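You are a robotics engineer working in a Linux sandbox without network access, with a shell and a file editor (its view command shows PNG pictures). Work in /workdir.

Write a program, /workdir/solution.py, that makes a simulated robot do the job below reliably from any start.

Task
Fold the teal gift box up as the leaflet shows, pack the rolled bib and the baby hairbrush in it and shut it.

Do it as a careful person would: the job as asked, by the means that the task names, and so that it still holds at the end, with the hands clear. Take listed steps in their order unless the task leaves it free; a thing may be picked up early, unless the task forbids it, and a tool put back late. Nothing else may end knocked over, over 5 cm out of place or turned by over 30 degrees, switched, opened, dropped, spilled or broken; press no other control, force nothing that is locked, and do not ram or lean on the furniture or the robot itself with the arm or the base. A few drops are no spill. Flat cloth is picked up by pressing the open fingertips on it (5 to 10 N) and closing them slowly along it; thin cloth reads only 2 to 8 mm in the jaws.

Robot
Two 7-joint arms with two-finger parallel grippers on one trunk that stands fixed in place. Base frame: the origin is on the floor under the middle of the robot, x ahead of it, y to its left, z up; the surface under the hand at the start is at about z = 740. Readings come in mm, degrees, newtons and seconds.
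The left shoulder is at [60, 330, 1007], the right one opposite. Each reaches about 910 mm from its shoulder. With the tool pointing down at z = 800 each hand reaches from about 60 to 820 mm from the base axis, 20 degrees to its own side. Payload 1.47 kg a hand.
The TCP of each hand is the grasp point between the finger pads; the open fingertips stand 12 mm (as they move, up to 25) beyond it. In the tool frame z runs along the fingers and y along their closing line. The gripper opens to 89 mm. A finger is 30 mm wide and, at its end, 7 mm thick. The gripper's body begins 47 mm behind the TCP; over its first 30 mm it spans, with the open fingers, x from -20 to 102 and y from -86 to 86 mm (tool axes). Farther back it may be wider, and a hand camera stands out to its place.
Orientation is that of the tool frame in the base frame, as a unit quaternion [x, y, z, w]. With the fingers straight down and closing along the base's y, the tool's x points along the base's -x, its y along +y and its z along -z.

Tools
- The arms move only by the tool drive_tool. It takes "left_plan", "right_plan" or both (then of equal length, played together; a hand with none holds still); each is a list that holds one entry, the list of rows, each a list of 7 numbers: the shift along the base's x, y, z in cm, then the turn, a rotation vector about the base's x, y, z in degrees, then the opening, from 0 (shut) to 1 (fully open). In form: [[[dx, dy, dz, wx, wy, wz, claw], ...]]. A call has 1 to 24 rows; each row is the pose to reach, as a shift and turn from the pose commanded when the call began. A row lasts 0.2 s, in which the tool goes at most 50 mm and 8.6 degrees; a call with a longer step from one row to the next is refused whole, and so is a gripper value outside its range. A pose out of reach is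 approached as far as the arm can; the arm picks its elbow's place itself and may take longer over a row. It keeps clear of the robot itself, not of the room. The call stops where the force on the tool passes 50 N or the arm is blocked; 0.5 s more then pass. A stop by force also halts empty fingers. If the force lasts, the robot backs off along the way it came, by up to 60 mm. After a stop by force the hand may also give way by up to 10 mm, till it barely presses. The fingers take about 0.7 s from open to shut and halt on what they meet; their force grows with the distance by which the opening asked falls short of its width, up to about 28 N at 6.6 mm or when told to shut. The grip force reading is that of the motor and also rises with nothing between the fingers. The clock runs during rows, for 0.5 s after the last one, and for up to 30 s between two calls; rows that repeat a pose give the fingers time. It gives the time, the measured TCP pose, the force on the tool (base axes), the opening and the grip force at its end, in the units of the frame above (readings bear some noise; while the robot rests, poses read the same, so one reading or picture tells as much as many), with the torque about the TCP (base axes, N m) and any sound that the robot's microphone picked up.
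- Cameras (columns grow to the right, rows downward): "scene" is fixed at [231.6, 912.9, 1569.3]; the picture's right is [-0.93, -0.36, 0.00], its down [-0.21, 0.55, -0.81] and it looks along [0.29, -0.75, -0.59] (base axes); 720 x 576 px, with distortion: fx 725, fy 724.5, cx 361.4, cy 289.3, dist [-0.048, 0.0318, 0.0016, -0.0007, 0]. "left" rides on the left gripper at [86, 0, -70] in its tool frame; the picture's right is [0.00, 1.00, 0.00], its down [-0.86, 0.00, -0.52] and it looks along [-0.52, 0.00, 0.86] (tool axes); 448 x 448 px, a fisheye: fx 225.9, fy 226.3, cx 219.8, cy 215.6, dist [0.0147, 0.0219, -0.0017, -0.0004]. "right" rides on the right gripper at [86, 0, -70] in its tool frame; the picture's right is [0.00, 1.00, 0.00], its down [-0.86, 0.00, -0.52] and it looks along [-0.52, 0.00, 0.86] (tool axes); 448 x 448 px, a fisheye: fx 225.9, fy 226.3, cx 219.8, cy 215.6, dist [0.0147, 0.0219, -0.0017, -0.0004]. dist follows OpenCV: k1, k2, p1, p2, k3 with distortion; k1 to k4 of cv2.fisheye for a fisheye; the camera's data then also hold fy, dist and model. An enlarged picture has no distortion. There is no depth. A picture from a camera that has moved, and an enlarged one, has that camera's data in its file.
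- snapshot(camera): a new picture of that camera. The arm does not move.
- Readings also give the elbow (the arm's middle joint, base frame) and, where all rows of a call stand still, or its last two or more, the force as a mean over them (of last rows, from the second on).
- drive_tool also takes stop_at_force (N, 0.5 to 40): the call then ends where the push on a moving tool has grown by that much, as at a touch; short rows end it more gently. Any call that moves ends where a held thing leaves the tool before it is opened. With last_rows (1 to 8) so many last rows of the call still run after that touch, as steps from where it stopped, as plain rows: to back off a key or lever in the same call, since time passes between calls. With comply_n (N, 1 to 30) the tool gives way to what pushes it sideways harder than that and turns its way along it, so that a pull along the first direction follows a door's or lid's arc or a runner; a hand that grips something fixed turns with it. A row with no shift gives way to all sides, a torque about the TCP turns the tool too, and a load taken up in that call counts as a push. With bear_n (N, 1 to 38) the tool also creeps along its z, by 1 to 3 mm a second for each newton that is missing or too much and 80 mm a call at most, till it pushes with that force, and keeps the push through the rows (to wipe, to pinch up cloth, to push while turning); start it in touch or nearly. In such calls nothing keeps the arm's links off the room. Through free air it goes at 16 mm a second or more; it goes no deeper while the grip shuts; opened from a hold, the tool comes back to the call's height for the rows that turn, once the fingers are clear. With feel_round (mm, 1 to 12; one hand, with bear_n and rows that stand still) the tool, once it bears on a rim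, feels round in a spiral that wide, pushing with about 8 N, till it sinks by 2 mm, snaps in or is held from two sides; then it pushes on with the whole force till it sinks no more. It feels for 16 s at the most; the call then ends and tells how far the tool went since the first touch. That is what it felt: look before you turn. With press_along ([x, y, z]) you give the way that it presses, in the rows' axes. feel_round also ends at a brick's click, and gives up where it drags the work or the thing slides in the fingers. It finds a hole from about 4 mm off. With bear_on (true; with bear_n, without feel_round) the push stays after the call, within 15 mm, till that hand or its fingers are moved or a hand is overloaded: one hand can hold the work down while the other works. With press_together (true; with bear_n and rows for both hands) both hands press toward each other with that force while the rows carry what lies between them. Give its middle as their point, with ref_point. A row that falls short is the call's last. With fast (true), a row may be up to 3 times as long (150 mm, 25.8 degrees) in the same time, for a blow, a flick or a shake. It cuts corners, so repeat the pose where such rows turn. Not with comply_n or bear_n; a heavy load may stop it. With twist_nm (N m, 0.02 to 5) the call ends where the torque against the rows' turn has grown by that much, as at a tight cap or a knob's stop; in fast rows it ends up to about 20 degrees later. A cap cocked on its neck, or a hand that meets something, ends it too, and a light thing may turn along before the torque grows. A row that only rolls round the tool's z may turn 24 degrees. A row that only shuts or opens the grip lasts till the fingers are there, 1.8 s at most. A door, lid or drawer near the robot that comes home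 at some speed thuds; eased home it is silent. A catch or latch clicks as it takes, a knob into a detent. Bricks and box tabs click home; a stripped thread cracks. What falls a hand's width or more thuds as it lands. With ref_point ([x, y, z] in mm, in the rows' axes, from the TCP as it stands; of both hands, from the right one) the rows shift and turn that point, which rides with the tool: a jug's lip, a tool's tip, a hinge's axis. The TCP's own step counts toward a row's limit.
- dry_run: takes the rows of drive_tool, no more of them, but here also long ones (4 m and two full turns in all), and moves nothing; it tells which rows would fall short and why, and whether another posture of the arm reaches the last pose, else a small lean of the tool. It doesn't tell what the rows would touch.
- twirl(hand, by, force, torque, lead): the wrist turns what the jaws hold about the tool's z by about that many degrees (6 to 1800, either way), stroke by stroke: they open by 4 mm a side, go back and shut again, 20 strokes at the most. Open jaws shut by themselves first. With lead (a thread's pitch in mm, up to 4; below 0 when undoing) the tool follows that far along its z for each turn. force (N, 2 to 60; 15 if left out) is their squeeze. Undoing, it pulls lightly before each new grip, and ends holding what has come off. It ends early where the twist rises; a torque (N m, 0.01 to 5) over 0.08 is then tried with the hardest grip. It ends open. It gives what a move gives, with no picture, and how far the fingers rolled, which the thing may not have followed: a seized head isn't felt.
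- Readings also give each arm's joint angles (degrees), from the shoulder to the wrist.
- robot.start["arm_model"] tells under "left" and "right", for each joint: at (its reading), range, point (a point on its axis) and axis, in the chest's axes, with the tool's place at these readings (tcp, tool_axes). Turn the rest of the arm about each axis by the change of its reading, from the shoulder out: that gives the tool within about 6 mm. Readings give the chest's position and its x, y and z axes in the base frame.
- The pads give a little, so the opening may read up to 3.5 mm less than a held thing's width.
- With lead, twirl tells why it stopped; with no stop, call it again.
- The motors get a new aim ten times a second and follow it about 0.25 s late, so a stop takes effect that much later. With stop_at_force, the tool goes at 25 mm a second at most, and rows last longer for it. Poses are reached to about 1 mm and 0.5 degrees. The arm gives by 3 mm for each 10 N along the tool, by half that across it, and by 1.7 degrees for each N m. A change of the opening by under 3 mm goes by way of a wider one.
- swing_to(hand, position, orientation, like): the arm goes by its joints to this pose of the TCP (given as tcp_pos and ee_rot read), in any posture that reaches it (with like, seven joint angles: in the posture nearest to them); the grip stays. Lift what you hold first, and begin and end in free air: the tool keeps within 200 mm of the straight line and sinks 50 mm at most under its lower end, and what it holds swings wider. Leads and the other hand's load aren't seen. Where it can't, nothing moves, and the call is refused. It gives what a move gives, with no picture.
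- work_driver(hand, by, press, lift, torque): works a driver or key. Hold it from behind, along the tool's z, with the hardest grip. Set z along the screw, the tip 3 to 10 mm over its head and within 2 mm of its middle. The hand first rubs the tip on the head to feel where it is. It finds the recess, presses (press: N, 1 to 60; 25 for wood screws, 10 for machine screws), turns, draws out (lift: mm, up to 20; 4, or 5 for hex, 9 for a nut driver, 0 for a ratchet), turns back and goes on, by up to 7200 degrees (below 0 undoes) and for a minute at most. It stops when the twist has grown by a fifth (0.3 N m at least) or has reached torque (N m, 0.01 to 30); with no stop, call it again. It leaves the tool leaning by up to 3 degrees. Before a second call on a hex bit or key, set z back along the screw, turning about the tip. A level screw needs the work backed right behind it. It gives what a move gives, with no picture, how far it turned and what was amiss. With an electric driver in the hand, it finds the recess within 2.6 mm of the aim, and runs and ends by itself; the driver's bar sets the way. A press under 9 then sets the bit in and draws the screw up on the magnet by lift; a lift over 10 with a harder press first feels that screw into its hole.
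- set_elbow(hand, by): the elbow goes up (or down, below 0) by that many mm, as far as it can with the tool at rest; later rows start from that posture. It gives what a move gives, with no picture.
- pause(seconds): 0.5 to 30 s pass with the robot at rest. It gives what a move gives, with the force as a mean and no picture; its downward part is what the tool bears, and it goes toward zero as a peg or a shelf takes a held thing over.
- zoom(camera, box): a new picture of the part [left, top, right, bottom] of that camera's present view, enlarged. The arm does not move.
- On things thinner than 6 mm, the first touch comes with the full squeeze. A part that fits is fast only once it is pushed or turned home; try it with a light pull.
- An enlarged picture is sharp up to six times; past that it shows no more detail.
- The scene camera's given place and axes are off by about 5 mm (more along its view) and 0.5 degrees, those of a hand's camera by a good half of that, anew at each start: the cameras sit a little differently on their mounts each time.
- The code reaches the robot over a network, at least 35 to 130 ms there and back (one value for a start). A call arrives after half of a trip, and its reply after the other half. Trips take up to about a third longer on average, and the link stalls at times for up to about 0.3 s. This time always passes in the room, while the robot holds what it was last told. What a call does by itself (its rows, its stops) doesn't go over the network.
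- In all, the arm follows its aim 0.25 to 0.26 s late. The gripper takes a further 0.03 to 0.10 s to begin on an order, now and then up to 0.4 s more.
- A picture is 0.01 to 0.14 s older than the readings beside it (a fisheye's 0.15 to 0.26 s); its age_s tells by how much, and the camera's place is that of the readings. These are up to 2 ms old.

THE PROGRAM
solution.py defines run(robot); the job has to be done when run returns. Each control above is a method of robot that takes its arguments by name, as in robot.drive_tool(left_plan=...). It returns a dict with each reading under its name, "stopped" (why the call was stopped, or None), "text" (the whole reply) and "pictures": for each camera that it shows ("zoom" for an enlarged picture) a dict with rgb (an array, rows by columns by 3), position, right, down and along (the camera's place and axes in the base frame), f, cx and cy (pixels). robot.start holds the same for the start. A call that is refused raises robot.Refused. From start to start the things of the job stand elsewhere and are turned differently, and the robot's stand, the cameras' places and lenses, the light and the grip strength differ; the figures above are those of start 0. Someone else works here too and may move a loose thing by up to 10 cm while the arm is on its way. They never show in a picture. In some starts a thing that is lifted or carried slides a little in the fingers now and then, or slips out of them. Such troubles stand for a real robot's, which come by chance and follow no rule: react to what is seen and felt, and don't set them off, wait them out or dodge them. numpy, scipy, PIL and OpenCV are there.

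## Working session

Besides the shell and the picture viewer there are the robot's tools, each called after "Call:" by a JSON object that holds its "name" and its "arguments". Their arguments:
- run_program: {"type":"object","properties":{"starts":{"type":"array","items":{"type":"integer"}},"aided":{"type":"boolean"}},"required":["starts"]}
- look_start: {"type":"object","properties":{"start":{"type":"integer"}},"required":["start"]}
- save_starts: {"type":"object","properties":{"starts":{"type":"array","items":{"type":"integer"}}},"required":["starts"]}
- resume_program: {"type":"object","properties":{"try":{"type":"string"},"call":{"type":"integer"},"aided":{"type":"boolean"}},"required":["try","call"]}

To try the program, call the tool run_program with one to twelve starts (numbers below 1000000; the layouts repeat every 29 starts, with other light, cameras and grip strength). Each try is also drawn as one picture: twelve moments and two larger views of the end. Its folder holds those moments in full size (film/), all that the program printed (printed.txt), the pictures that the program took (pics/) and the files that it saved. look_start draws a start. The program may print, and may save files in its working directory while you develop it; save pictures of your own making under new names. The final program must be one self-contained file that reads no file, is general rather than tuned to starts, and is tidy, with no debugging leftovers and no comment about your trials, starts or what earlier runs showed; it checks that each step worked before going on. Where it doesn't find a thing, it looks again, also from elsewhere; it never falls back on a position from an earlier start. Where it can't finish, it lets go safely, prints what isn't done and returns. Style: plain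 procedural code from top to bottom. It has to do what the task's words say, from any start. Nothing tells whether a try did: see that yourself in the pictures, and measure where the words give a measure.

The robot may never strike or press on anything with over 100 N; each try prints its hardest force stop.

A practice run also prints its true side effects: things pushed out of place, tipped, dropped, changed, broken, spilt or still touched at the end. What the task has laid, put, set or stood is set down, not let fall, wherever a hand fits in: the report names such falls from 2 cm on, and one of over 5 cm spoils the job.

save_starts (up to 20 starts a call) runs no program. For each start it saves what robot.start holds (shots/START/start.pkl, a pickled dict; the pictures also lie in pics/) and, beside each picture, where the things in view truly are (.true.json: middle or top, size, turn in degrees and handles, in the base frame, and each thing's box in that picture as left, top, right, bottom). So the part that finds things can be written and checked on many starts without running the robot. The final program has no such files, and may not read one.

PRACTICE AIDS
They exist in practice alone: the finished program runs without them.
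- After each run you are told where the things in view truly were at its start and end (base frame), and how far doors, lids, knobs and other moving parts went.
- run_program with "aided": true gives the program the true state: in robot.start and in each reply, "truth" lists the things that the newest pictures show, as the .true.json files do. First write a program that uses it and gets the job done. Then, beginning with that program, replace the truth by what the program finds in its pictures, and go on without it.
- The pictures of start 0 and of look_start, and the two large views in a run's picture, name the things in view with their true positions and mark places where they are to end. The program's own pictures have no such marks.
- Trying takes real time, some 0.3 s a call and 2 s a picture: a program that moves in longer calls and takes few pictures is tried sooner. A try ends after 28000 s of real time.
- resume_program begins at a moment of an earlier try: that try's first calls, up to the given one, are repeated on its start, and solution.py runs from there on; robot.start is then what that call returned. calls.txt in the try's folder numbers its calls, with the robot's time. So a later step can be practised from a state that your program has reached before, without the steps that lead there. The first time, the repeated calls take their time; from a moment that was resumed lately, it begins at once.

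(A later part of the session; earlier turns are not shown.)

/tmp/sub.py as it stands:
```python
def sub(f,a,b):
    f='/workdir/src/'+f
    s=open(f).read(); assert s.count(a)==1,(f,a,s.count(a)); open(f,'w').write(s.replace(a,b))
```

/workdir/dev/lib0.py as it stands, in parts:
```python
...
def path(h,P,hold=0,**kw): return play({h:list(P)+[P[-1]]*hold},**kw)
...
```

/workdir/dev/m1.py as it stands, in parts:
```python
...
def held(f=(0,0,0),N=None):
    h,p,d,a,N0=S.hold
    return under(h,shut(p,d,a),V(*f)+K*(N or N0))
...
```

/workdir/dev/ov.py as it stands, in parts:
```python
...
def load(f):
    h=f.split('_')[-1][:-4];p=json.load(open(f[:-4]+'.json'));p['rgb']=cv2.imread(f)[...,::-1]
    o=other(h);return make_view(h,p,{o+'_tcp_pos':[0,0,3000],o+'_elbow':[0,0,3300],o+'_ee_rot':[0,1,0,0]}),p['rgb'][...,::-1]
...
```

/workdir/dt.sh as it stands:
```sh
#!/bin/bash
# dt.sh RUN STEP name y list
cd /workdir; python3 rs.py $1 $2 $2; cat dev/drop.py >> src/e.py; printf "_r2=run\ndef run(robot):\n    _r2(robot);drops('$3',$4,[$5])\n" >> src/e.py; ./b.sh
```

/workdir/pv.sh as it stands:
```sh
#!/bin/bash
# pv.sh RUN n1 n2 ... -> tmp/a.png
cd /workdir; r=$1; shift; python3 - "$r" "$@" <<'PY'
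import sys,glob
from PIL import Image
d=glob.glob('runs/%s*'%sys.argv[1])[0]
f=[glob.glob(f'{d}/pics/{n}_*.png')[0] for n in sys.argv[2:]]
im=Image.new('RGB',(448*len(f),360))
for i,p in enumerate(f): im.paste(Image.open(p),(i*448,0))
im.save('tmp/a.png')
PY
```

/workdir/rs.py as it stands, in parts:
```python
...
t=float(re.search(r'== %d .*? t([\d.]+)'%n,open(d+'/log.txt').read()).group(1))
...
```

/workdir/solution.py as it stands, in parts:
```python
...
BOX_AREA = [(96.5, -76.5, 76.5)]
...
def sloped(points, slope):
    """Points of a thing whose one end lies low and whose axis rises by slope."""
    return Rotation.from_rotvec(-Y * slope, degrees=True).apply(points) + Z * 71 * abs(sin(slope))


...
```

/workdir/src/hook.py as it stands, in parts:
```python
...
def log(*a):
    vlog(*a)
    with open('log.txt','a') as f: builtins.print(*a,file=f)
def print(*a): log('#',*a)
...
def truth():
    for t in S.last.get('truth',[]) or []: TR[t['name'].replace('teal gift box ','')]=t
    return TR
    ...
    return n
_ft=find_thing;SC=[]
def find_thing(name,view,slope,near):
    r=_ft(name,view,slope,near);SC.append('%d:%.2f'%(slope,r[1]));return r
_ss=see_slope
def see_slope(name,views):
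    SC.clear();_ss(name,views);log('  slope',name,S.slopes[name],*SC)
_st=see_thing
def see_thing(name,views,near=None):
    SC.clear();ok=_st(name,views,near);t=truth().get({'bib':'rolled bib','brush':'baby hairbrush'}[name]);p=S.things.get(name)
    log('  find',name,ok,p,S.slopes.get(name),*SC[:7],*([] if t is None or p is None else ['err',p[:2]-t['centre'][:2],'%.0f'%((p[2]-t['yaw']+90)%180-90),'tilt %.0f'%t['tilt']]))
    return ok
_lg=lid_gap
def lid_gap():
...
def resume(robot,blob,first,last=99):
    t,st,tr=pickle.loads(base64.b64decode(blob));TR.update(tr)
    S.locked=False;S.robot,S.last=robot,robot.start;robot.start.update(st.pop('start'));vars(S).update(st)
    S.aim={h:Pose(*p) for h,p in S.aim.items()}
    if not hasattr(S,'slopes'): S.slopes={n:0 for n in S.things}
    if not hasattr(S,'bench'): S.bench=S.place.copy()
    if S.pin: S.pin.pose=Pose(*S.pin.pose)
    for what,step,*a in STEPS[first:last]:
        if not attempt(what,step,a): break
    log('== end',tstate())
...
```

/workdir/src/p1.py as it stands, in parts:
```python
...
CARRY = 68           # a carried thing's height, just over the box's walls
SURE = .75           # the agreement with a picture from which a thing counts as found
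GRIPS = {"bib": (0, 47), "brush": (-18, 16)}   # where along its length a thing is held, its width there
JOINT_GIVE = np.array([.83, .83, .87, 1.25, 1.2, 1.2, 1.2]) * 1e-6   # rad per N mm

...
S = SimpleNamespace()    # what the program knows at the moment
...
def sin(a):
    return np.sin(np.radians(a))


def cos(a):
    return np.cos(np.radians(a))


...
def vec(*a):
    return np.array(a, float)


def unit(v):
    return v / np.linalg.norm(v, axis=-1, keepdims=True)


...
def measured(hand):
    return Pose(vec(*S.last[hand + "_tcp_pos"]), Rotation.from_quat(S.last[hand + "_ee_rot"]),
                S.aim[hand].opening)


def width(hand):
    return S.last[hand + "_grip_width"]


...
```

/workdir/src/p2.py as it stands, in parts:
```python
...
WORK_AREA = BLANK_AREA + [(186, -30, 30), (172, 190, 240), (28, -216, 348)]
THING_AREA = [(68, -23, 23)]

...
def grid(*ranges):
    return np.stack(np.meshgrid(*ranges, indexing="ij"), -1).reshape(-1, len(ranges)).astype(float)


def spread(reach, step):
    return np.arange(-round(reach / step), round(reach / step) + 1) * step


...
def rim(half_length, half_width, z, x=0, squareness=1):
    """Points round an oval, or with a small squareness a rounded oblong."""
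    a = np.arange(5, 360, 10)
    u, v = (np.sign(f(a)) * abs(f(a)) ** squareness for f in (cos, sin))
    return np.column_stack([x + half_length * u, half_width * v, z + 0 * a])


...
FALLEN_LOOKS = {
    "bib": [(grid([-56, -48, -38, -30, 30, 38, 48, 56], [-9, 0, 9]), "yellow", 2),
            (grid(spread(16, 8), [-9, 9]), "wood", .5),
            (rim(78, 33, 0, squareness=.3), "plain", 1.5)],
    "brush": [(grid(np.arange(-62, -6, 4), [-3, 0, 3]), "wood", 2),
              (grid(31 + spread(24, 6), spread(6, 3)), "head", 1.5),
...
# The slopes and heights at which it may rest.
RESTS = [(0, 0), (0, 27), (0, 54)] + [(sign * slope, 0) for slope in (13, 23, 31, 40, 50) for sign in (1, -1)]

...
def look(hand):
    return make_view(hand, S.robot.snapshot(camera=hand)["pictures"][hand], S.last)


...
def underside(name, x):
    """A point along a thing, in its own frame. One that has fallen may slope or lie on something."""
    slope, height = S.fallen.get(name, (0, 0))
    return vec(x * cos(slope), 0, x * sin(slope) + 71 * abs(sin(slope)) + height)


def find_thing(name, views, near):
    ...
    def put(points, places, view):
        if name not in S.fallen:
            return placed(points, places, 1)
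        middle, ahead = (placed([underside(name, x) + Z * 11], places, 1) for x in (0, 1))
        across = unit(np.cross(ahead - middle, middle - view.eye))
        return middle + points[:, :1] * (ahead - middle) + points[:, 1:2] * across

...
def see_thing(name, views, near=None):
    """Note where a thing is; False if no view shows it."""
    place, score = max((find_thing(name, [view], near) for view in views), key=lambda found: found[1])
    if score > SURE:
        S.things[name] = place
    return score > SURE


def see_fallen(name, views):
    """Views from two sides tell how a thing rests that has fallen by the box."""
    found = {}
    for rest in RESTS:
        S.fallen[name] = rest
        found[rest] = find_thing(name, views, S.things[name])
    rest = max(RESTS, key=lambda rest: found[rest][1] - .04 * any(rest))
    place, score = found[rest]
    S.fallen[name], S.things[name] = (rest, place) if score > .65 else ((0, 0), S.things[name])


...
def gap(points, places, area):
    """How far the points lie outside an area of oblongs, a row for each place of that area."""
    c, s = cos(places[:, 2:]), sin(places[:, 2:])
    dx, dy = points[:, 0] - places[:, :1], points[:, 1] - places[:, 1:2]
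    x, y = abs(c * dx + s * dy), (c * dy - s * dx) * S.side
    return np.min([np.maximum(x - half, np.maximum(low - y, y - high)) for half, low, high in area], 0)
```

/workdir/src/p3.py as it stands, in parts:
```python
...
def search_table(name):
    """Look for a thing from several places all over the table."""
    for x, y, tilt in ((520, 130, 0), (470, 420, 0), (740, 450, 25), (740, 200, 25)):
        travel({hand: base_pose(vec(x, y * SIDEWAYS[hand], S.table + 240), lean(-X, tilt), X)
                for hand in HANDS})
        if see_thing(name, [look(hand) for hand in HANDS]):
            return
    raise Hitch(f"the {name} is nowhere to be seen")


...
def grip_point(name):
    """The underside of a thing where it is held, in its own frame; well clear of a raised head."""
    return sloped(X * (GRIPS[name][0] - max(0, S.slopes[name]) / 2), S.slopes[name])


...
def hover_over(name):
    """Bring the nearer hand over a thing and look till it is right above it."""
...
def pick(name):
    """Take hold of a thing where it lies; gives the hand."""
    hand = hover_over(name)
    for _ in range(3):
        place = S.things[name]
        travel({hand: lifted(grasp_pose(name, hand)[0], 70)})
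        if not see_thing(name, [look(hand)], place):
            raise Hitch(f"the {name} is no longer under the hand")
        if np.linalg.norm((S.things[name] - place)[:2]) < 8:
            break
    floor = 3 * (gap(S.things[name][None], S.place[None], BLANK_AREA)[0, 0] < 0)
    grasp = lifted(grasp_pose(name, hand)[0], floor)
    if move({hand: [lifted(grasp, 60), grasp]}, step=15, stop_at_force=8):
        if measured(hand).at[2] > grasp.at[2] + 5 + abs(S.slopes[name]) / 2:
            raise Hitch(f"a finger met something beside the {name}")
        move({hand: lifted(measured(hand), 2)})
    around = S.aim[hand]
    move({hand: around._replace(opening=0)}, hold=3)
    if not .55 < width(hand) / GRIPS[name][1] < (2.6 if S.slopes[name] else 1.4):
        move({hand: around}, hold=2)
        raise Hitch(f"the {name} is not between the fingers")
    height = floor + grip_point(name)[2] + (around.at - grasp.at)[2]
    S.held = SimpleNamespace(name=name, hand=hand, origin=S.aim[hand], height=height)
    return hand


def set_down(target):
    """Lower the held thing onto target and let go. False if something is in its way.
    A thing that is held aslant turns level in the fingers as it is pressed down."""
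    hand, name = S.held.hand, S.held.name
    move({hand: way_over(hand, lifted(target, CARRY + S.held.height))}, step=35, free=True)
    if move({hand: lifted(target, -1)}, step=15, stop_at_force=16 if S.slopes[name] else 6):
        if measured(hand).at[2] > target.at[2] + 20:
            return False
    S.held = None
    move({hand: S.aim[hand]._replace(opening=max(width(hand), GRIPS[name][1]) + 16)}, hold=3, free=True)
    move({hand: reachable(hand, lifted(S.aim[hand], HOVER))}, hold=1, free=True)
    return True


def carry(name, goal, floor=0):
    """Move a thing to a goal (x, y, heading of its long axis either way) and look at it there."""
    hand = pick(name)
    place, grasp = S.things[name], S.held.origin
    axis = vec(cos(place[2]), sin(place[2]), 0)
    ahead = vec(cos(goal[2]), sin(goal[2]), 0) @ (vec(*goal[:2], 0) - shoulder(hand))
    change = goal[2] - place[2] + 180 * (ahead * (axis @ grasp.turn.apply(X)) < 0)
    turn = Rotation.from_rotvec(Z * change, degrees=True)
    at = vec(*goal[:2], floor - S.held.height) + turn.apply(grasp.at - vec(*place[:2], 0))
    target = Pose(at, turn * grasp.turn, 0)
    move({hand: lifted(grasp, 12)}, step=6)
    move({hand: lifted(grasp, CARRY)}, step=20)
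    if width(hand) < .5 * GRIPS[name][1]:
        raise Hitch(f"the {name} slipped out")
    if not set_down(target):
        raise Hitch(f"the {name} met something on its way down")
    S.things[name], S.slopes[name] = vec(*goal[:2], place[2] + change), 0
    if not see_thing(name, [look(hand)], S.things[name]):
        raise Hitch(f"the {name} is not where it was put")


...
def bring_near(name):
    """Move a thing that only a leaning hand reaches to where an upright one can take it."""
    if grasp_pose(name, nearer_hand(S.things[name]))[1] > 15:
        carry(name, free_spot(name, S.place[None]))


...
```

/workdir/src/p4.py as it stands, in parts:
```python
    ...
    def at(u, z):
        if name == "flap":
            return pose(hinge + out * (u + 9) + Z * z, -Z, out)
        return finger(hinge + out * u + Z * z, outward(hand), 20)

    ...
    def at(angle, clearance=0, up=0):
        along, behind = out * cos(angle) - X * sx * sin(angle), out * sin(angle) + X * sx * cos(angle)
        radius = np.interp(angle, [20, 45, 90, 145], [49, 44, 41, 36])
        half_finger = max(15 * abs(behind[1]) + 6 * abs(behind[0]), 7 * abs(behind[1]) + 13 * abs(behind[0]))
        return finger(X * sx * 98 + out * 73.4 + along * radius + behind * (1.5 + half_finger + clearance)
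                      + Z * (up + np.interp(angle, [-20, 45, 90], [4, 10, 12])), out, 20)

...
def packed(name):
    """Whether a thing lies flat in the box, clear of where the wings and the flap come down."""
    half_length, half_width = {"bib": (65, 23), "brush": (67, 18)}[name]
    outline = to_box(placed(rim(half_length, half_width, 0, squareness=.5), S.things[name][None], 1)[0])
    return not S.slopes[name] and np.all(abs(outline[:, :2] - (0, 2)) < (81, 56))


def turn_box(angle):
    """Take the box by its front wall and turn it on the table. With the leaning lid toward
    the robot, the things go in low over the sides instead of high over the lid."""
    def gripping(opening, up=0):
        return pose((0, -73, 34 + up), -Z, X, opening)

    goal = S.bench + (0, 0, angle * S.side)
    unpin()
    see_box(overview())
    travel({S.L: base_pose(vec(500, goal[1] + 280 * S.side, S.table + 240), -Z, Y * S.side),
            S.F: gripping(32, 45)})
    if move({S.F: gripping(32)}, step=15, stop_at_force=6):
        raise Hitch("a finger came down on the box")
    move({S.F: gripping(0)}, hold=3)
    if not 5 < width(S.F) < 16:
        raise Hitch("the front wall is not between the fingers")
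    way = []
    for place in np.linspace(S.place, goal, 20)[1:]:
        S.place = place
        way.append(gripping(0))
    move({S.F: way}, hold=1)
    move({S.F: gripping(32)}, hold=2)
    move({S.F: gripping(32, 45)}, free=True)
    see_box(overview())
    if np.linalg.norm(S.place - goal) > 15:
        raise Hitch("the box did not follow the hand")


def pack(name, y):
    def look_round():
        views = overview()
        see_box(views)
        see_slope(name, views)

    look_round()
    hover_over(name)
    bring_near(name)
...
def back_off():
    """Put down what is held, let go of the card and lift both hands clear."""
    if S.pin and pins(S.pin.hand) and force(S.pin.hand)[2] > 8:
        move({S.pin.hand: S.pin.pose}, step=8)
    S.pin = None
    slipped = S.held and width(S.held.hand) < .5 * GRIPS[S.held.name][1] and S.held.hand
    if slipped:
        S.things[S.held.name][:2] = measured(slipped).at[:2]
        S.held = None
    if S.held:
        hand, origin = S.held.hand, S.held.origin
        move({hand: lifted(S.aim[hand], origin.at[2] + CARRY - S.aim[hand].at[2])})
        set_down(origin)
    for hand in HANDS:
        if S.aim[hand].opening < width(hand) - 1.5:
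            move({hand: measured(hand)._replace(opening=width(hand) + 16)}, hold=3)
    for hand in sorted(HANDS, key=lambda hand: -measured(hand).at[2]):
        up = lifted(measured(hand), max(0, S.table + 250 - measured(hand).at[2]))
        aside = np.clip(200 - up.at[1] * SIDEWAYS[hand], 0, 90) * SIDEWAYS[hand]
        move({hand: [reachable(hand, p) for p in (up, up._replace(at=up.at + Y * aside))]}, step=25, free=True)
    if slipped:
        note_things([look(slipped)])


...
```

```bash
cd /workdir; cat > /tmp/e6.py <<'EOF'
import sys; sys.path.insert(0,'/tmp')
from sub import sub
sub('p1.py','''SURE = .75           # the agreement with a picture from which a thing counts as found
''','''SURE = .75           # the agreement with a picture from which a thing counts as found
LIKELY = .65         # the same for a thing that has fallen
''')
sub('p2.py','''    if score > SURE:
        S.things[name] = place
    return score > SURE
''','''    if score < (LIKELY if name in S.fallen else SURE):
        return False
    S.things[name] = place
    return True
''')
sub('p2.py','''    place, score = found[rest]
    S.fallen[name], S.things[name] = (rest, place) if score > .65 else ((0, 0), S.things[name])
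''','''    S.fallen[name] = FLAT
    if found[rest][1] > LIKELY:
        S.fallen[name], S.things[name] = rest, found[rest][0]
''')
sub('p2.py','''RESTS = [(0, 0), (0, 27)''','''FLAT = (0, 0)
RESTS = [FLAT, (0, 27)''')
sub('p2.py','S.fallen.get(name, (0, 0))','S.fallen.get(name, FLAT)')
sub('p2.py','- .04 * any(rest))','- .04 * (rest != FLAT))')
sub('p3.py','''    """Look for a thing from several places all over the table."""
''','''    """Look for a thing from several places all over the table."""
    if name in S.fallen:
        S.fallen[name] = FLAT
''')
sub('p3.py','''    """The underside of a thing where it is held, in its own frame; well clear of a raised head."""
    return sloped(X * (GRIPS[name][0] - max(0, S.slopes[name]) / 2), S.slopes[name])
''','''    """The underside of a thing where it is held, in its own frame; well clear of a raised head."""
    return underside(name, GRIPS[name][0] - max(0, S.fallen.get(name, FLAT)[0]) / 2)
''')
sub('p3.py','grasp.at[2] + 5 + abs(S.slopes[name]) / 2','grasp.at[2] + 5 + grip_point(name)[2] / 2')
sub('p3.py','''    if not .55 < width(hand) / GRIPS[name][1] < (2.6 if S.slopes[name] else 1.4):
''','''    if not .5 < width(hand) / GRIPS[name][1] < (2.6 if name in S.fallen else 1.4):
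''')
sub('p3.py','stop_at_force=16 if S.slopes[name] else 6','stop_at_force=16 if S.held.height > 10 else 6')
sub('p3.py','''    S.things[name], S.slopes[name] = vec(*goal[:2], place[2] + change), 0
    if not see_thing(name, [look(hand)], S.things[name]):
''','''    S.things[name] = vec(*goal[:2], place[2] + change)
    if name in S.fallen:
        S.fallen[name] = FLAT
    if not see_thing(name, [look(hand)], S.things[name]):
        S.fallen[name] = FLAT
''')
sub('p4.py','''        see_slope(name, views)
''','''        if name in S.fallen:
            see_fallen(name, views)
''')
sub('p4.py','return not S.slopes[name] and np.all','return underside(name, 0)[2] < 20 and np.all')
sub('p4.py','''        S.things[S.held.name][:2] = measured(slipped).at[:2]
''','''        S.things[S.held.name][:2], S.fallen[S.held.name] = measured(slipped).at[:2], FLAT
''')
s=open('/workdir/src/hook.py').read()
a=s.index('_ft=find_thing');b=s.index('_lg=lid_gap')
s=s[:a]+'''_ft=find_thing;SC=[]
def find_thing(name,views,near):
    r=_ft(name,views,near);SC.append('%.2f'%r[1]);return r
_ss=see_fallen
def see_fallen(name,views):
    SC.clear();_ss(name,views);log('  slope',name,S.fallen[name],S.things[name],*SC)
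_st=see_thing
def see_thing(name,views,near=None):
    SC.clear();ok=_st(name,views,near);t=truth().get({'bib':'rolled bib','brush':'baby hairbrush'}[name]);p=S.things.get(name)
    log('  find',name,ok,p,S.fallen.get(name,''),*SC[:7],*([] if t is None or p is None else ['err',p[:2]-t['centre'][:2],'%.0f'%((p[2]-t['yaw']+90)%180-90),'tilt %.0f'%t['tilt']]))
    return ok
'''+s[b:]
s=s.replace("if not hasattr(S,'slopes'): S.slopes={n:0 for n in S.things}","if not hasattr(S,'fallen'): S.fallen={}")
open('/workdir/src/hook.py','w').write(s)
EOF
python3 /tmp/e6.py; grep -n slopes src/p*.py; cat > dl.sh <<'EOF'
cut -c1-130 $(ls -d /workdir/runs/* | tail -1)/log.txt | grep -E 'DROPPED|RESULT|Could not|While|!|False|Error|slope [a-z]+ \((-?[1-9]|0, [1-9])' | grep -v ': dropped' | head -${1:-36}
EOF
./dt.sh 070_start27 16 brush -26 55,70,45,80,30,95,20 >/dev/null
```

```text
src/p2.py:109:# The slopes and heights at which it may rest.
```

Call:
{"name": "resume_program", "arguments": {"try": "070_start27", "call": 311, "aided": true}}

```text
start 27: the program ran to its end; ended at 764 s after 103 calls; force stops 0; side effects: none; picture: runs/081_start27/film.png
truly, at the start (base frame, mm): teal gift box middle [597.0, 54.0, 741.0], turned -27.0 degrees; rolled bib middle [492.0, 385.0, 753.0], turned 168.0 degrees; teal gift box inside top [598.0, 55.0, 743.0], turned -27.0 degrees; baby hairbrush middle [696.0, -206.0, 752.0], turned 130.0 degrees; teal gift box left lid wing middle [590.0, 287.0, 741.0], turned to 0.0 degrees (shut 90.0, open 0.0); teal gift box left back ear middle [534.0, 201.0, 741.0], turned to 0.0 degrees (shut 90.0, open 0.0); teal gift box right front ear middle [660.0, -94.0, 741.0], turned to -0.0 degrees (shut 90.0, open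 0.0); teal gift box lid middle [689.0, 233.0, 741.0], turned to 0.0 degrees (shut 90.0, open 0.0); teal gift box back wall middle [644.0, 146.0, 741.0], turned to -0.0 degrees (shut 90.0, open 0.0); teal gift box inner wall middle [523.0, -91.0, 741.0], turned to -0.0 degrees (shut 90.0, open 0.0); teal gift box lid flap middle [731.0, 316.0, 741.0], turned to 0.0 degrees (shut 90.0, open 0.0); teal gift box wall top middle [536.0, -65.0, 741.0], turned to -0.0 degrees (shut 90.0, open 0.0); teal gift box front wall middle [550.0, -38.0, 741.0], turned to -0.0 degrees (shut 90.0, open 0.0); teal gift box left side middle [487.0, 110.0, 741.0], turned to 0.0 degrees (shut 90.0, open 0.0); teal gift box right side middle [706.0, -3.0, 741.0], turned to 0.0 degrees (shut 90.0, open 0.0); teal gift box right lid wing middle [790.0, 184.0, 741.0], turned to 0.0 degrees (shut 90.0, open 0.0)
truly, at the end (base frame, mm): teal gift box middle [556.0, 52.0, 741.0], turned 81.0 degrees; rolled bib middle [526.0, 49.0, 756.0], turned 80.0 degrees; teal gift box inside top [554.0, 52.0, 743.0], turned 81.0 degrees; baby hairbrush middle [660.0, -53.0, 752.0], turned -135.0 degrees; teal gift box right lid wing middle [397.0, 170.0, 824.0], turned to 95.2 degrees (shut 90.0, open 0.0); teal gift box left side middle [540.0, -44.0, 768.0], turned to 89.0 degrees (shut 90.0, open 0.0); teal gift box wall top middle [629.0, 40.0, 795.0], turned to 86.2 degrees (shut 90.0, open 0.0); teal gift box front wall middle [632.0, 39.0, 768.0], turned to 89.5 degrees (shut 90.0, open 0.0); teal gift box inner wall middle [625.0, 40.0, 769.0], turned to 93.0 degrees (shut 90.0, open 0.0); teal gift box right side middle [572.0, 148.0, 768.0], turned to 89.0 degrees (shut 90.0, open 0.0);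 teal gift box right back ear middle [497.0, 130.0, 769.0], turned to 93.7 degrees (shut 90.0, open 0.0); teal gift box left back ear middle [475.0, -3.0, 769.0], turned to 95.0 degrees (shut 90.0, open 0.0); leaflet middle [913.0, -47.0, 873.0], turned -86.0 degrees; teal gift box lid flap middle [313.0, 92.0, 863.0], turned to 58.4 degrees (shut 90.0, open 0.0); teal gift box lid middle [375.0, 82.0, 805.0], turned to -1.1 degrees (shut 90.0, open 0.0); teal gift box left lid wing middle [367.0, -10.0, 824.0], turned to 89.7 degrees (shut 90.0, open 0.0)
truly, parts that move: teal gift box left lid wing turns from 90 (shut) to 0 (open) degrees: 0 at the start, 0 to 89.7 on the way, 89.7 at the end; teal gift box left back ear turns from 90 (shut) to 0 (open) degrees: 0 at the start, 0 to 95 on the way, 95 at the end; teal gift box right front ear turns from 90 (shut) to 0 (open) degrees: -0 at the start, -0 to -0 on the way, -0 at the end; teal gift box lid turns from 90 (shut) to 0 (open) degrees: 0 at the start, -1.1 to 0 on the way, -1.1 at the end; teal gift box back wall turns from 90 (shut) to 0 (open) degrees: -0 at the start, -0 to 35.3 on the way, 31.2 at the end; teal gift box inner wall turns from 90 (shut) to 0 (open) degrees: -0 at the start, -0 to 93.1 on the way, 93 at the end; teal gift box lid flap turns from 90 (shut) to 0 (open) degrees: 0 at the start, 0 to 58.4 on the way, 58.4 at the end; teal gift box wall top turns from 90 (shut) to 0 (open) degrees: -0 at the start, -0 to 86.2 on the way, 86.2 at the end
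```

```bash
cd /workdir; bash dl.sh
```

```text
DROPPED at 55 centre [ -52.6 -103.1   50. ] yaw -48 tilt 72
# Could not pack brush: a finger met something beside the brush
# Could not pack brush: a finger met something beside the brush
# Could not pack brush: a finger met something beside the brush
# Could not pack brush: a finger met something beside the brush
# Could not pack brush: a finger met something beside the brush
RESULT 55 False centre [ -86.9 -117.8   12. ] yaw -36 tilt 180 |box -0 2 1 y0.4 t0 fw=90 wt=8
```

```bash
cd /workdir; awk '/DROPPED/{f=1} f' runs/081*/verbose.txt | grep -E 'find|slope|pick:|Could|!' | cut -c1-150 | head -22; ls runs/081*/pics/*.png | awk -F/ '{print $4}' | tr '\n' ' ' | cut -c1-250
```

```text
# Could not pack brush: dropped
  find bib True [522.3  53.8  81.9]  0.96 err [-5.7  4.8] 2 tilt 0
  find brush True [661.8 -58.3  40. ] (0, 0) 1.00 err [ 1.8 -5.3] -5 tilt 180
  slope brush (0, 0) [678.9 -34.7  52.3] 0.76 0.62 0.41 0.69 0.66 0.65 0.58 0.60 0.55 0.55 0.55 0.51 0.60
  find brush True [652.6 -63.   44.4] (0, 0) 0.81 err [ -7.4 -10. ] -1 tilt 180
  find brush True [656.5 -61.4  42.9] (0, 0) 0.90 err [-3.5 -8.4] -2 tilt 180
  find brush True [656.1 -61.7  41.9] (0, 0) 0.84 err [-3.9 -8.7] -3 tilt 180
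pick:842 t648|F -109.1 -102.7 73.3 F 0 0 0 w40.1|L 267.6 102.3 239.5 F 0 0 -0 |box -0 0 1 y0.1 t0 fw=90 wt=86 iw=93 bw=35 f=58 ns=89 nfe=90 nbe=95 nw=
  find brush True [653.8 -62.7  43.2] (0, 0) 0.83 err [-6.2 -9.7] -2 tilt 180
pick:849 t650|F -112.8 -101.3 48.3 F -1 1 1 w40.1|L 267.6 102.3 239.5 F -0 0 0 |box -0 0 1 y0.1 t0 fw=90 wt=86 iw=93 bw=35 f=58 ns=89 nfe=90 nbe=95 nw
# Could not pack brush: a finger met something beside the brush
  slope brush (0, 0) [678.8 -34.6  52.7] 0.79 0.65 0.41 0.72 0.67 0.69 0.57 0.66 0.56 0.60 0.57 0.44 0.59
  find brush True [653.5 -63.4  42.5] (0, 0) 0.82 err [ -6.5 -10.4] -3 tilt 180
  find brush True [656.  -61.8  42.8] (0, 0) 0.89 err [-4.  -8.8] -2 tilt 180
  find brush True [656.1 -61.9  42.1] (0, 0) 0.85 err [-3.9 -8.9] -3 tilt 180
pick:842 t676|F -109.7 -101.8 73.8 F -0 0 0 w40.1|L 267.9 103.1 240.0 F 1 0 -0 |box -0 1 1 y0.1 t0 fw=90 wt=86 iw=93 bw=35 f=58 ns=89 nfe=90 nbe=95 nw
  find brush True [653.5 -62.2  42.8] (0, 0) 0.82 err [-6.5 -9.2] -2 tilt 180
pick:849 t679|F -110.9 -102.5 48.4 F 0 0 1 w40.1|L 267.9 103.1 240.0 F -1 0 -0 |box -0 1 1 y0.1 t0 fw=90 wt=86 iw=93 bw=34 f=58 ns=89 nfe=90 nbe=95 nw
# Could not pack brush: a finger met something beside the brush
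  slope brush (0, 0) [680.1 -33.4  52.3] 0.79 0.64 0.41 0.73 0.65 0.66 0.57 0.60 0.56 0.53 0.55 0.51 0.58
  find brush True [654.  -63.8  42.7] (0, 0) 0.84 err [ -6.  -10.8] -2 tilt 180
  find brush True [656.7 -61.8  42.4] (0, 0) 0.87 err [-3.3 -8.8] -3 tilt 180
361_right.png 363_left.png 364_right.png 366_right.png 369_right.png 371_right.png 382_right.png 386_left.png 387_right.png 390_right.png 392_right.png 395_right.png 397_right.png 402_left.png 403_right.png 407_right.png 410_right.png 413_right.png 4
```

```bash
cd /workdir; ./pv.sh 081 387 395 397
```

```text
(no output)
```

View /workdir/tmp/a.png

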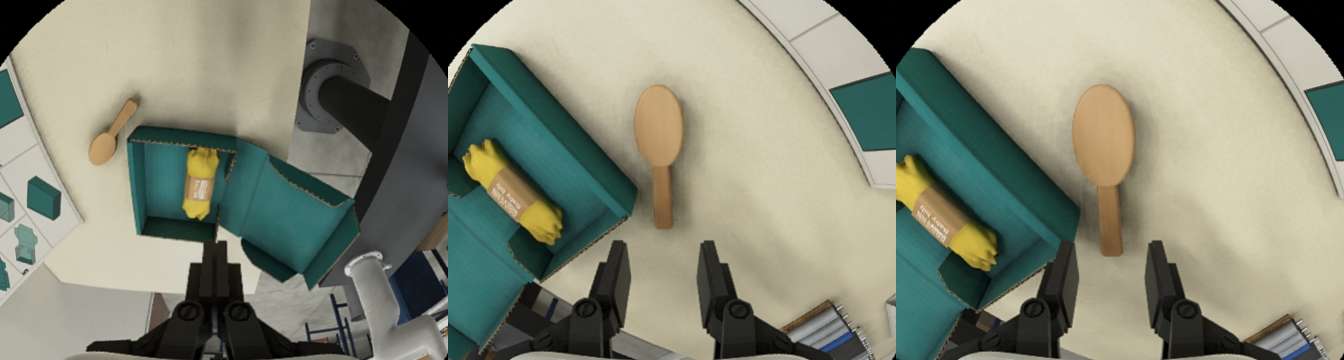

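```bash
cd /workdir; cat > /tmp/e7.py <<'EOF'
import sys; sys.path.insert(0,'/tmp')
from sub import sub
sub('p2.py','''THING_AREA = [(68''','''BOX_AREA = [(98, -78, 78)]
THING_AREA = [(68''')
sub('p4.py','def turn_box(angle):','def turn_box(angle, shift=(0, 0)):')
sub('p4.py','goal = S.bench + (0, 0, angle * S.side)','goal = S.bench + (*shift, angle * S.side)')
sub('p4.py','''    look_round()
    hover_over(name)
    bring_near(name)
''','''    look_round()
    hover_over(name)
    if S.fallen.get(name) == FLAT and 0 < gap(S.things[name][None], S.place[None], BOX_AREA)[0, 0] < 60:
        away = (S.place - S.bench)[:2] + 70 * unit((S.place - S.things[name])[:2])
        turn_box(90, np.clip(away, (-40, -75), (25, 75)))   # makes room for the fingers
    bring_near(name)
''')
EOF
python3 /tmp/e7.py; ./dt.sh 070_start27 16 brush -26 55,70,45,80,30,95,20 >/dev/null
```

```text
(no output)
```

Call:
{"name": "resume_program", "arguments": {"try": "070_start27", "call": 311, "aided": true}}

```text
start 27: the program ran to its end; ended at 1661 s after 629 calls; force stops 0; side effects: gift brush was dropped, not set down; baby hairbrush was let fall 7 cm into its place; picture: runs/082_start27/film.png
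truly, at the start (base frame, mm): teal gift box middle [597.0, 54.0, 741.0], turned -27.0 degrees; rolled bib middle [492.0, 385.0, 753.0], turned 168.0 degrees; teal gift box inside top [598.0, 55.0, 743.0], turned -27.0 degrees; baby hairbrush middle [696.0, -206.0, 752.0], turned 130.0 degrees; teal gift box left lid wing middle [590.0, 287.0, 741.0], turned to 0.0 degrees (shut 90.0, open 0.0); teal gift box left back ear middle [534.0, 201.0, 741.0], turned to 0.0 degrees (shut 90.0, open 0.0); teal gift box right front ear middle [660.0, -94.0, 741.0], turned to -0.0 degrees (shut 90.0, open 0.0); teal gift box lid middle [689.0, 233.0, 741.0], turned to 0.0 degrees (shut 90.0, open 0.0); teal gift box back wall middle [644.0, 146.0, 741.0], turned to -0.0 degrees (shut 90.0, open 0.0); teal gift box inner wall middle [523.0, -91.0, 741.0], turned to -0.0 degrees (shut 90.0, open 0.0); teal gift box lid flap middle [731.0, 316.0, 741.0], turned to 0.0 degrees (shut 90.0, open 0.0); teal gift box wall top middle [536.0, -65.0, 741.0], turned to -0.0 degrees (shut 90.0, open 0.0); teal gift box front wall middle [550.0, -38.0, 741.0], turned to -0.0 degrees (shut 90.0, open 0.0); teal gift box left side middle [487.0, 110.0, 741.0], turned to 0.0 degrees (shut 90.0, open 0.0); teal gift box right side middle [706.0, -3.0, 741.0], turned to 0.0 degrees (shut 90.0, open 0.0); teal gift box right lid wing middle [790.0, 184.0, 741.0], turned to 0.0 degrees (shut 90.0, open 0.0)
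truly, at the end (base frame, mm): teal gift box middle [572.0, 32.0, 741.0], turned 77.0 degrees; rolled bib middle [529.0, 33.0, 756.0], turned 81.0 degrees; teal gift box inside top [570.0, 32.0, 743.0], turned 77.0 degrees; baby hairbrush middle [597.0, 16.0, 755.0], turned 76.0 degrees; teal gift box right lid wing middle [420.0, 158.0, 826.0], turned to 95.2 degrees (shut 90.0, open 0.0); teal gift box lid flap middle [334.0, 85.0, 866.0], turned to 58.3 degrees (shut 90.0, open 0.0); teal gift box right back ear middle [516.0, 114.0, 768.0], turned to 92.1 degrees (shut 90.0, open 0.0); teal gift box lid middle [393.0, 72.0, 807.0], turned to -0.9 degrees (shut 90.0, open 0.0); teal gift box right side middle [593.0, 127.0, 768.0], turned to 89.1 degrees (shut 90.0, open 0.0); teal gift box left side middle [551.0, -63.0, 768.0], turned to 89.1 degrees (shut 90.0, open 0.0); teal gift box left lid wing middle [381.0, -20.0, 826.0], turned to 89.7 degrees (shut 90.0, open 0.0); teal gift box left back ear middle [488.0, -19.0, 768.0], turned to 94.8 degrees (shut 90.0, open 0.0); teal gift box back wall middle [475.0, 54.0, 756.0], turned to 32.1 degrees (shut 90.0, open 0.0); teal gift box wall top middle [643.0, 16.0, 795.0], turned to 88.1 degrees (shut 90.0, open 0.0); teal gift box inner wall middle [640.0, 17.0, 769.0], turned to 91.1 degrees (shut 90.0, open 0.0); teal gift box front wall middle [647.0, 15.0, 768.0], turned to 89.5 degrees (shut 90.0, open 0.0)
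truly, parts that move: teal gift box left lid wing turns from 90 (shut) to 0 (open) degrees: 0 at the start, 0 to 89.7 on the way, 89.7 at the end; teal gift box left back ear turns from 90 (shut) to 0 (open) degrees: 0 at the start, 0 to 95 on the way, 94.8 at the end; teal gift box right front ear turns from 90 (shut) to 0 (open) degrees: -0 at the start, -0 to 89.6 on the way, 89.6 at the end; teal gift box lid turns from 90 (shut) to 0 (open) degrees: 0 at the start, -0.9 to 0 on the way, -0.9 at the end; teal gift box back wall turns from 90 (shut) to 0 (open) degrees: -0 at the start, -0 to 35.3 on the way, 32.1 at the end; teal gift box inner wall turns from 90 (shut) to 0 (open) degrees: -0 at the start, -0 to 93.1 on the way, 91.1 at the end; teal gift box lid flap turns from 90 (shut) to 0 (open) degrees: 0 at the start, 0 to 58.4 on the way, 58.3 at the end; teal gift box wall top turns from 90 (shut) to 0 (open) degrees: -0 at the start, -0 to 88.1 on the way, 88.1 at the end
```

```bash
cd /workdir; bash dl.sh
```

```text
DROPPED at 55 centre [ -62.8 -108.9   49. ] yaw -66 tilt 56
  slope brush (-31, 0) [653.9 -32.3   1.9] 0.53 0.69 0.57 0.65 0.61 0.76 0.76 0.79 0.87 0.76 0.75 0.67 0.65
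RESULT 55 True centre [ 10.9 -23.2  20. ] yaw 1 tilt 90 |box -1 1 1 y-0.0 t0 fw=90 wt=
DROPPED at 70 centre [ 25.7 -20.4  19. ] yaw 15 tilt 115
RESULT 70 True centre [ -5.3 -37.6  20. ] yaw 1 tilt 90 |box -0 1 1 y-0.1 t0 fw=90 wt=
DROPPED at 45 centre [ 28.4 -32.8  19. ] yaw 7 tilt 115
  slope brush (13, 0) [591.6  62.   84.6] 0.91 0.85 0.59 0.97 0.81 0.90 0.77 0.85 0.79 0.82 0.76 0.72 0.70
RESULT 45 True centre [  0.3 -33.1  20. ] yaw 0 tilt 90 |box 0 0 1 y0.0 t0 fw=90 wt=87
DROPPED at 80 centre [ 28.5 -25.6  19. ] yaw 23 tilt 115
RESULT 80 True centre [ -3.8 -32.6  20. ] yaw 0 tilt 90 |box -0 0 1 y0.2 t0 fw=90 wt=8
DROPPED at 30 centre [ 20.2 -27.3  20. ] yaw 8 tilt 90
  slope brush (13, 0) [584.2  18.9  77. ] 0.87 0.83 0.38 0.91 0.83 0.80 0.63 0.66 0.59 0.63 0.52 0.62 0.58
# Could not pack brush: the brush does not lie well in the box
  slope brush (13, 0) [584.7  17.4  76.3] 0.87 0.83 0.39 0.91 0.84 0.81 0.63 0.67 0.59 0.64 0.53 0.63 0.57
# Could not pack brush: the brush does not lie well in the box
RESULT 30 True centre [-22.8 -27.7  20. ] yaw -0 tilt 90 |box 0 1 1 y-0.1 t0 fw=90 wt=8
DROPPED at 95 centre [116.8  -7.8  42. ] yaw -16 tilt 146
  slope brush (-31, 0) [595.8 157.2  60. ] 0.51 0.55 0.51 0.53 0.60 0.57 0.78 0.75 0.93 0.72 0.81 0.56 0.57
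# Could not pack brush: the brush does not lie well in the box
# Could not pack brush: the brush does not lie well in the box
# Could not pack brush: the brush does not lie well in the box
# Could not pack brush: the brush does not lie well in the box
# Could not pack brush: the brush does not lie well in the box
RESULT 95 False centre [-10.5 -27.2  15. ] yaw -1 tilt 180 |box -0 1 1 y-0.3 t0 fw=90 wt=
```

```bash
cd /workdir; awk '/DROPPED at 95/{f=1} f' runs/082*/verbose.txt | grep -E 'find brush|slope|set_down|Could|!' | sed -E 's/\|box.*//; s/\|[FL] -?[23][0-9][0-9][^|]*//' | cut -c1-150 | head -36;  awk '/DROPPED at 30/{f=1} f' runs/082*/log.txt | grep -E 'find brush|slope|Could|!' | cut -c1-150 | head -10
```

```text
set_down:1673 t1382|L 77.3 -6.2 136.2 F 1 0 -0 w45.9|held 117 -8 42 t146 g0 
set_down:1674 t1384|L 77.3 -6.3 135.1 F -0 -1 -0|held 117 -8 42 t146 g18 
# Could not pack brush: dropped
  find brush True [597.3 162.8  57.8] (0, 0) 0.94 err [-0.7 10.8] -5 tilt 146
  slope brush (-31, 0) [595.8 157.2  60. ] 0.51 0.55 0.51 0.53 0.60 0.57 0.78 0.75 0.93 0.72 0.81 0.56 0.57
  find brush True [571.8 105.2 238.3] (-31, 0) 0.87 err [-26.2 -46.8] -5 tilt 146
  find brush True [597.2 161.9  73.1] (-31, 0) 0.85 err [-0.8  9.9] 10 tilt 146
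  find brush True [601.3 154.9  56.8] (-31, 0) 0.96 err [3.3 2.9] -6 tilt 146
  find brush True [572.9 107.6 236.7] (-31, 0) 0.87 err [-25.1 -44.4] -6 tilt 146
  find brush True [563.9 105.7 229. ] (-31, 0) 0.84 err [-34.1 -46.3] -14 tilt 146
  find brush True [561.9 105.3 225. ] (-31, 0) 0.86 err [-36.1 -46.7] -18 tilt 146
set_down:868 t1437|L -12.6 -26.9 127.3 F 0 0 -1 w19.4|held -63 -26 115 t152 g22 
set_down:869 t1442|L -13.1 -27.5 3.5 F 0 0 1 w19.4|held -66 -28 50 t152 g22 
set_down:873 t1444|L -12.9 -27.4 4.3 F 0 -1 0 w35.6 
set_down:874 t1445|L -11.0 -25.4 114.2 F -0 0 -0 w35.6 
  find brush True [594.   14.  257.3] (0, 0) 0.98 err [ 3. 13.] -1 tilt 180
  slope brush (0, 0) [596.    7.4 258.4] 0.89 0.88 0.52 0.91 0.84 0.81 0.71 0.75 0.71 0.71 0.67 0.71 0.62
# Could not pack brush: the brush does not lie well in the box
  slope brush (0, 0) [599.5   6.5 263.5] 0.88 0.87 0.52 0.91 0.84 0.80 0.73 0.73 0.70 0.70 0.62 0.67 0.58
  find brush True [593.2  13.8 260.5] (0, 0) 0.98 err [ 2.2 12.8] 2 tilt 180
  find brush True [593.6  12.7 259.3] (0, 0) 1.00 err [ 2.6 11.7] 1 tilt 180
  find brush True [594.1  12.  258.2] (0, 0) 1.00 err [ 3.1 11. ] 0 tilt 180
set_down:868 t1486|L 18.6 -25.8 74.3 F 1 -0 0 w17.5|held -12 -27 86 t179 g22 
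set_down:869 t1490|L 16.9 -24.1 4.0 F -0 0 -0 w17.5|held -13 -25 16 t179 g22 
set_down:873 t1492|L 17.5 -25.0 4.8 F -1 -0 0 w33.0 
set_down:874 t1493|L 14.6 -22.6 114.5 F 0 0 0 w33.0 
  find brush True [594.2  23.9 259.3] (0, 0) 1.00 err [2.2 8.9] 0 tilt 180
  slope brush (0, 0) [595.4   8.2 259.5] 0.91 0.87 0.60 0.89 0.89 0.81 0.75 0.73 0.76 0.71 0.66 0.67 0.62
# Could not pack brush: the brush does not lie well in the box
  slope brush (0, 0) [595.3   7.7 259.1] 0.91 0.87 0.60 0.89 0.89 0.80 0.75 0.72 0.77 0.70 0.64 0.67 0.59
  find brush True [594.7  25.3 260. ] (0, 0) 1.00 err [ 2.7 10.3] 1 tilt 180
  find brush True [594.3  23.1 262.2] (0, 0) 1.00 err [2.3 8.1] 3 tilt 180
  find brush True [594.1  23.9 260.9] (0, 0) 1.00 err [2.1 8.9] 2 tilt 180
  find brush True [594.   27.1 260.8] (0, 0) 1.00 err [ 2.  12.1] 2 tilt 180
set_down:868 t1536|L 17.7 -24.0 73.8 F 1 -1 -0 w17.8|held -13 -24 86 t180 g21 
set_down:869 t1539|L 17.1 -26.9 3.4 F -1 0 0 w17.8|held -13 -26 15 t180 g22 
# Could not pack brush: dropped
  find brush True [585.8  62.   86.5] (0, 0) 1.00 err [-6.2  3. ] -1 tilt 90
  slope brush (0, 0) [588.3  56.1  85.2] 0.94 0.86 0.61 0.95 0.90 0.88 0.81 0.79 0.73 0.73 0.68 0.66 0.63
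  find brush True [585.   65.6  86.7] (0, 0) 0.95 err [-7.   6.6] -1 tilt 90
  find brush True [585.3  65.9  88. ] (0, 0) 0.97 err [-6.7  6.9] -0 tilt 90
  find brush True [586.   85.6 266.6] (0, 0) 0.89 err [-6.  26.6] -1 tilt 90
  find brush True [584.3  65.   87.2] (0, 0) 0.98 err [-7.7  6. ] -1 tilt 90
  find brush True [586.8  90.2 266.2] (0, 0) 0.87 err [-5.2 31.2] -2 tilt 90
  find brush True [581.   13.1  78.5] (0, 0) 0.97 err [-7.   5.1] -1 tilt 90
  slope brush (13, 0) [584.2  18.9  77. ] 0.87 0.83 0.38 0.91 0.83 0.80 0.63 0.66 0.59 0.63 0.52 0.62 0.58
```

```bash
cd /workdir; cat > tmp/s5.py <<'EOF'
# dataset of fallen-brush views from run logs
import sys,re,glob,pickle,numpy as np
D=[]
for run in ('077','078','079','080','081','082'):
    d=glob.glob('/workdir/runs/%s*'%run)[0]
    P=[p for p in sorted(glob.glob(d+'/pics/*.png'),key=lambda p:int(p.split('/')[-1].split('_')[0]))][1:]
    i=0;prev='';cur=[]
    L=open(d+'/log.txt').read().split('\n');tr=None
    for k,l in enumerate(L):
        if 'see(' in l:
            if 'see(' not in prev: cur=P[i:i+2];i+=2
        elif l.startswith('  find'):
            n=len(re.findall(r'[ :]\-?\d\.\d\d(?= )',l.split(']')[1].split('err')[0]+' '))
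            if run=='077': n=1
            if not(l.startswith('  find brush') and prev.startswith('  find bib')): cur=P[i:i+n];i+=n
            m=re.match(r'  find brush (\w+) \[(.*?)\].*err \[(.*?)\] (-?\d+) tilt (\d+)',l)
            if m and n==1:
                p=np.array(m[2].split(),float);t=np.r_[p[:2]-np.array(m[3].split(),float),p[2]-float(m[4])]
                D.append((run,cur[0],t,int(m[5]),k))
        if l.startswith('  '): prev=l
    print(run,i,len(P))
pickle.dump(D,open('/workdir/tmp/fallen.pkl','wb'));print(len(D))
EOF
python3 tmp/s5.py; ls runs/082*/pics | head -3; python3 -c "
import json,glob;print(json.load(open(glob.glob('/workdir/shots/0/pics/*scene.true.json')[0]))['things'][:40].__repr__()[:100]);
for t in json.load(open(glob.glob('/workdir/shots/0/pics/*scene.true.json')[0]))['things']:
  if 'brush' in t['name'] or 'bib' in t['name']: print(t)"
```

```text
077 34 34
078 29 29
079 147 147
080 61 61
081 36 36
082 187 187
298
1002_left.json
1002_left.png
1006_left.json
[{'name': 'teal gift box', 'centre': [609.0, -131.0, 741.0], 'size': [193.0, 153.0, 3.0], 'yaw': -7.
{'name': 'rolled bib', 'centre': [717.0, 280.0, 753.0], 'size': [131.0, 47.0, 25.0], 'yaw': 29.0, 'tilt': 0, 'foot_top_z': [740.0, 765.0], 'box': [158, 413, 258, 451]}
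{'name': 'baby hairbrush', 'centre': [629.0, -412.0, 752.0], 'size': [136.0, 42.0, 25.0], 'yaw': 24.0, 'tilt': 0, 'foot_top_z': [740.0, 765.0], 'box': [373, 222, 430, 232]}
```

```bash
cd /workdir; cat > tmp/s6.py <<'EOF'
import sys;sys.path.insert(0,'/workdir/dev')
from ov import *
from multiprocessing import Pool
np.set_printoptions(precision=1,suppress=True)
st=pickle.load(open('/workdir/runs/070_start27/state16.pkl','rb'))[1]
S.table,S.side,S.place,S.mounts=740.,st['side'],st['place'],st['mounts'];S.fallen={};S.things={}
D=pickle.load(open('/workdir/tmp/fallen.pkl','rb'))
seen=set();E=[]
for run,f,t,tilt,k in D:
    p=json.load(open(f[:-4]+'.json'));key=(run,tuple(np.round(np.array(p['position'])/20)),tuple(np.round(t[:2]/10)),tilt)
    if key in seen: continue
    seen.add(key)
    cls={0:'up',90:'side',115:'side',180:'back',146:'lean'}.get(tilt,'lean' if 20<tilt<60 else None)
    if cls: E.append((f,t,tilt,cls))
exec(open('/workdir/tmp/models.py').read())
def one(e):
    f,t,tilt,cls=e;v=load(f)[0];out=[]
    for m in M:
        FALLEN_LOOKS['brush']=m;best=None
        for r in ([FLAT] if cls!='lean' else [(s*min(tilt,180-tilt),0) for s in (1,-1)]):
            S.fallen['brush']=r;p,sc=find_thing('brush',[v],t)
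            if best is None or sc>best[1]: best=p,sc
        p,sc=best;d=p[:2]-t[:2];a=vec(cos(t[2]),sin(t[2]));out.append((abs(d@a),abs(np.cross(a,d)),abs((p[2]-t[2]+90)%180-90),sc))
    return out
R=np.array(Pool(8).map(one,E));C=np.array([e[3] for e in E])
for i in range(len(M)):
    print('model',i)
    for c in ('up','side','back','lean'):
        r=R[C==c,i];print('  %-5s n%3d along med %.0f p90 %.0f max %.0f | across med %.0f max %.0f | head max %.0f | score min %.2f med %.2f'%(c,len(r),np.median(r[:,0]),np.percentile(r[:,0],90),r[:,0].max(),np.median(r[:,1]),r[:,1].max(),r[:,2].max(),r[:,3].min(),np.median(r[:,3])))
EOF
cat > tmp/models.py <<'EOF'
M=[FALLEN_LOOKS['brush'],
 [(grid(np.arange(-66, -6, 4), [-3, 0, 3]), "wood", 2),
  (grid(33 + spread(30, 6), spread(6, 3)), "head", 1),
  (grid(33 + spread(15, 5), [-15,-11,11,15]), "head", 1),
  (grid(np.arange(-72, -12, 5), [-16, 16]), "bare", 1.5),
  (grid([-76,-73], spread(6, 2)), "plain", .5),
  (rim(48, 42, 0, x=31)[np.r_[0:12, 24:36]], "bare", .7)],
 [(grid(np.arange(-68, -6, 4), [-3, 0, 3]), "wood", 1.5),
  (grid([-68,-65,-62], [-3, 0, 3]), "wood", .4),
  (grid(33 + spread(33, 3), spread(6, 3)), "head", 1),
  (grid(33 + spread(15, 5), [-16,-12,12,16]), "head", 1),
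  (grid(np.arange(-72, -6, 5), [-15, 15]), "plain", 1.5),
  (np.r_[grid([-76,-73], spread(6, 2)),grid([75,79], spread(6, 2))], "plain", .8),
  (rim(52, 42, 0, x=31)[np.r_[0:12, 24:36]], "bare", .5)]]
EOF
nproc; time python3 tmp/s6.py 2>&1 | grep -v Warn
```

```text
2
  p,sc=best;d=p[:2]-t[:2];a=vec(cos(t[2]),sin(t[2]));out.append((abs(d@a),abs(np.cross(a,d)),abs((p[2]-t[2]+90)%180-90),sc))
  p,sc=best;d=p[:2]-t[:2];a=vec(cos(t[2]),sin(t[2]));out.append((abs(d@a),abs(np.cross(a,d)),abs((p[2]-t[2]+90)%180-90),sc))
  p,sc=best;d=p[:2]-t[:2];a=vec(cos(t[2]),sin(t[2]));out.append((abs(d@a),abs(np.cross(a,d)),abs((p[2]-t[2]+90)%180-90),sc))
  p,sc=best;d=p[:2]-t[:2];a=vec(cos(t[2]),sin(t[2]));out.append((abs(d@a),abs(np.cross(a,d)),abs((p[2]-t[2]+90)%180-90),sc))
  p,sc=best;d=p[:2]-t[:2];a=vec(cos(t[2]),sin(t[2]));out.append((abs(d@a),abs(np.cross(a,d)),abs((p[2]-t[2]+90)%180-90),sc))
  p,sc=best;d=p[:2]-t[:2];a=vec(cos(t[2]),sin(t[2]));out.append((abs(d@a),abs(np.cross(a,d)),abs((p[2]-t[2]+90)%180-90),sc))
  p,sc=best;d=p[:2]-t[:2];a=vec(cos(t[2]),sin(t[2]));out.append((abs(d@a),abs(np.cross(a,d)),abs((p[2]-t[2]+90)%180-90),sc))
  p,sc=best;d=p[:2]-t[:2];a=vec(cos(t[2]),sin(t[2]));out.append((abs(d@a),abs(np.cross(a,d)),abs((p[2]-t[2]+90)%180-90),sc))
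model 0
  up    n 57 along med 2 p90 6 max 8 | across med 3 max 7 | head max 11 | score min 0.85 med 0.97
  side  n 58 along med 6 p90 26 max 32 | across med 7 max 10 | head max 5 | score min 0.85 med 0.96
  back  n 15 along med 11 p90 13 max 13 | across med 1 max 5 | head max 5 | score min 0.81 med 1.00
  lean  n 38 along med 4 p90 14 max 56 | across med 3 max 10 | head max 19 | score min 0.75 med 0.93
model 1
  up    n 57 along med 2 p90 5 max 20 | across med 3 max 140 | head max 31 | score min 0.75 med 0.88
  side  n 58 along med 5 p90 9 max 24 | across med 4 max 7 | head max 7 | score min 0.71 med 0.85
  back  n 15 along med 11 p90 12 max 13 | across med 1 max 2 | head max 14 | score min 0.70 med 0.99
  lean  n 38 along med 4 p90 12 max 106 | across med 2 max 81 | head max 34 | score min 0.71 med 0.89
model 2
  up    n 57 along med 2 p90 5 max 6 | across med 3 max 8 | head max 8 | score min 0.86 med 0.96
  side  n 58 along med 6 p90 21 max 26 | across med 4 max 11 | head max 8 | score min 0.70 med 0.83
  back  n 15 along med 9 p90 12 max 13 | across med 1 max 6 | head max 7 | score min 0.76 med 0.96
  lean  n 38 along med 4 p90 10 max 18 | across med 2 max 5 | head max 13 | score min 0.75 med 0.91
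real	0m34.478s
user	1m4.063s
sys	0m2.917s
```

```bash
cd /workdir; sed -i 's/underside(name, x) + Z \* 11/underside(name, x) + Z * 15/' src/p2.py; cat > tmp/models.py <<'EOF'
def mk(wb,wp,hw,we):
  return [(grid(np.arange(-68, -6, 4), [-3, 0, 3]), "wood", 2),
  (np.r_[grid(33 + spread(33, 3), spread(6, 3)),grid(33 + spread(15, 3), [-16,-12,12,16])], "head", hw),
  (grid(np.arange(-72, -6, 5), [-15, 15]), "plain", wp),
  (np.r_[grid(np.arange(-62, -16, 3), [-15, 15]),rim(52, 42, 0, x=31)[np.r_[0:12, 24:36]]], "bare", wb),
  (grid([-76,-73,75,79], spread(6, 2)), "plain", we)]
M=[mk(1,1,2,.8),mk(1.5,1,2,1),mk(1,1.5,1.5,.8)]
EOF
python3 tmp/s6.py 2>/dev/null
```

```text
(no output)
```

```bash
cd /workdir; python3 -W ignore tmp/s6.py 2>&1 | tail -16
```

```text
Traceback (most recent call last):
  File "/workdir/tmp/s6.py", line 15, in <module>
    exec(open('/workdir/tmp/models.py').read())
    ~~~~^^^^^^^^^^^^^^^^^^^^^^^^^^^^^^^^^^^^^^^
  File "<string>", line 7, in <module>
  File "<string>", line 5, in mk
ValueError: all the input array dimensions except for the concatenation axis must match exactly, but along dimension 1, the array at index 0 has size 2 and the array at index 1 has size 3
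```

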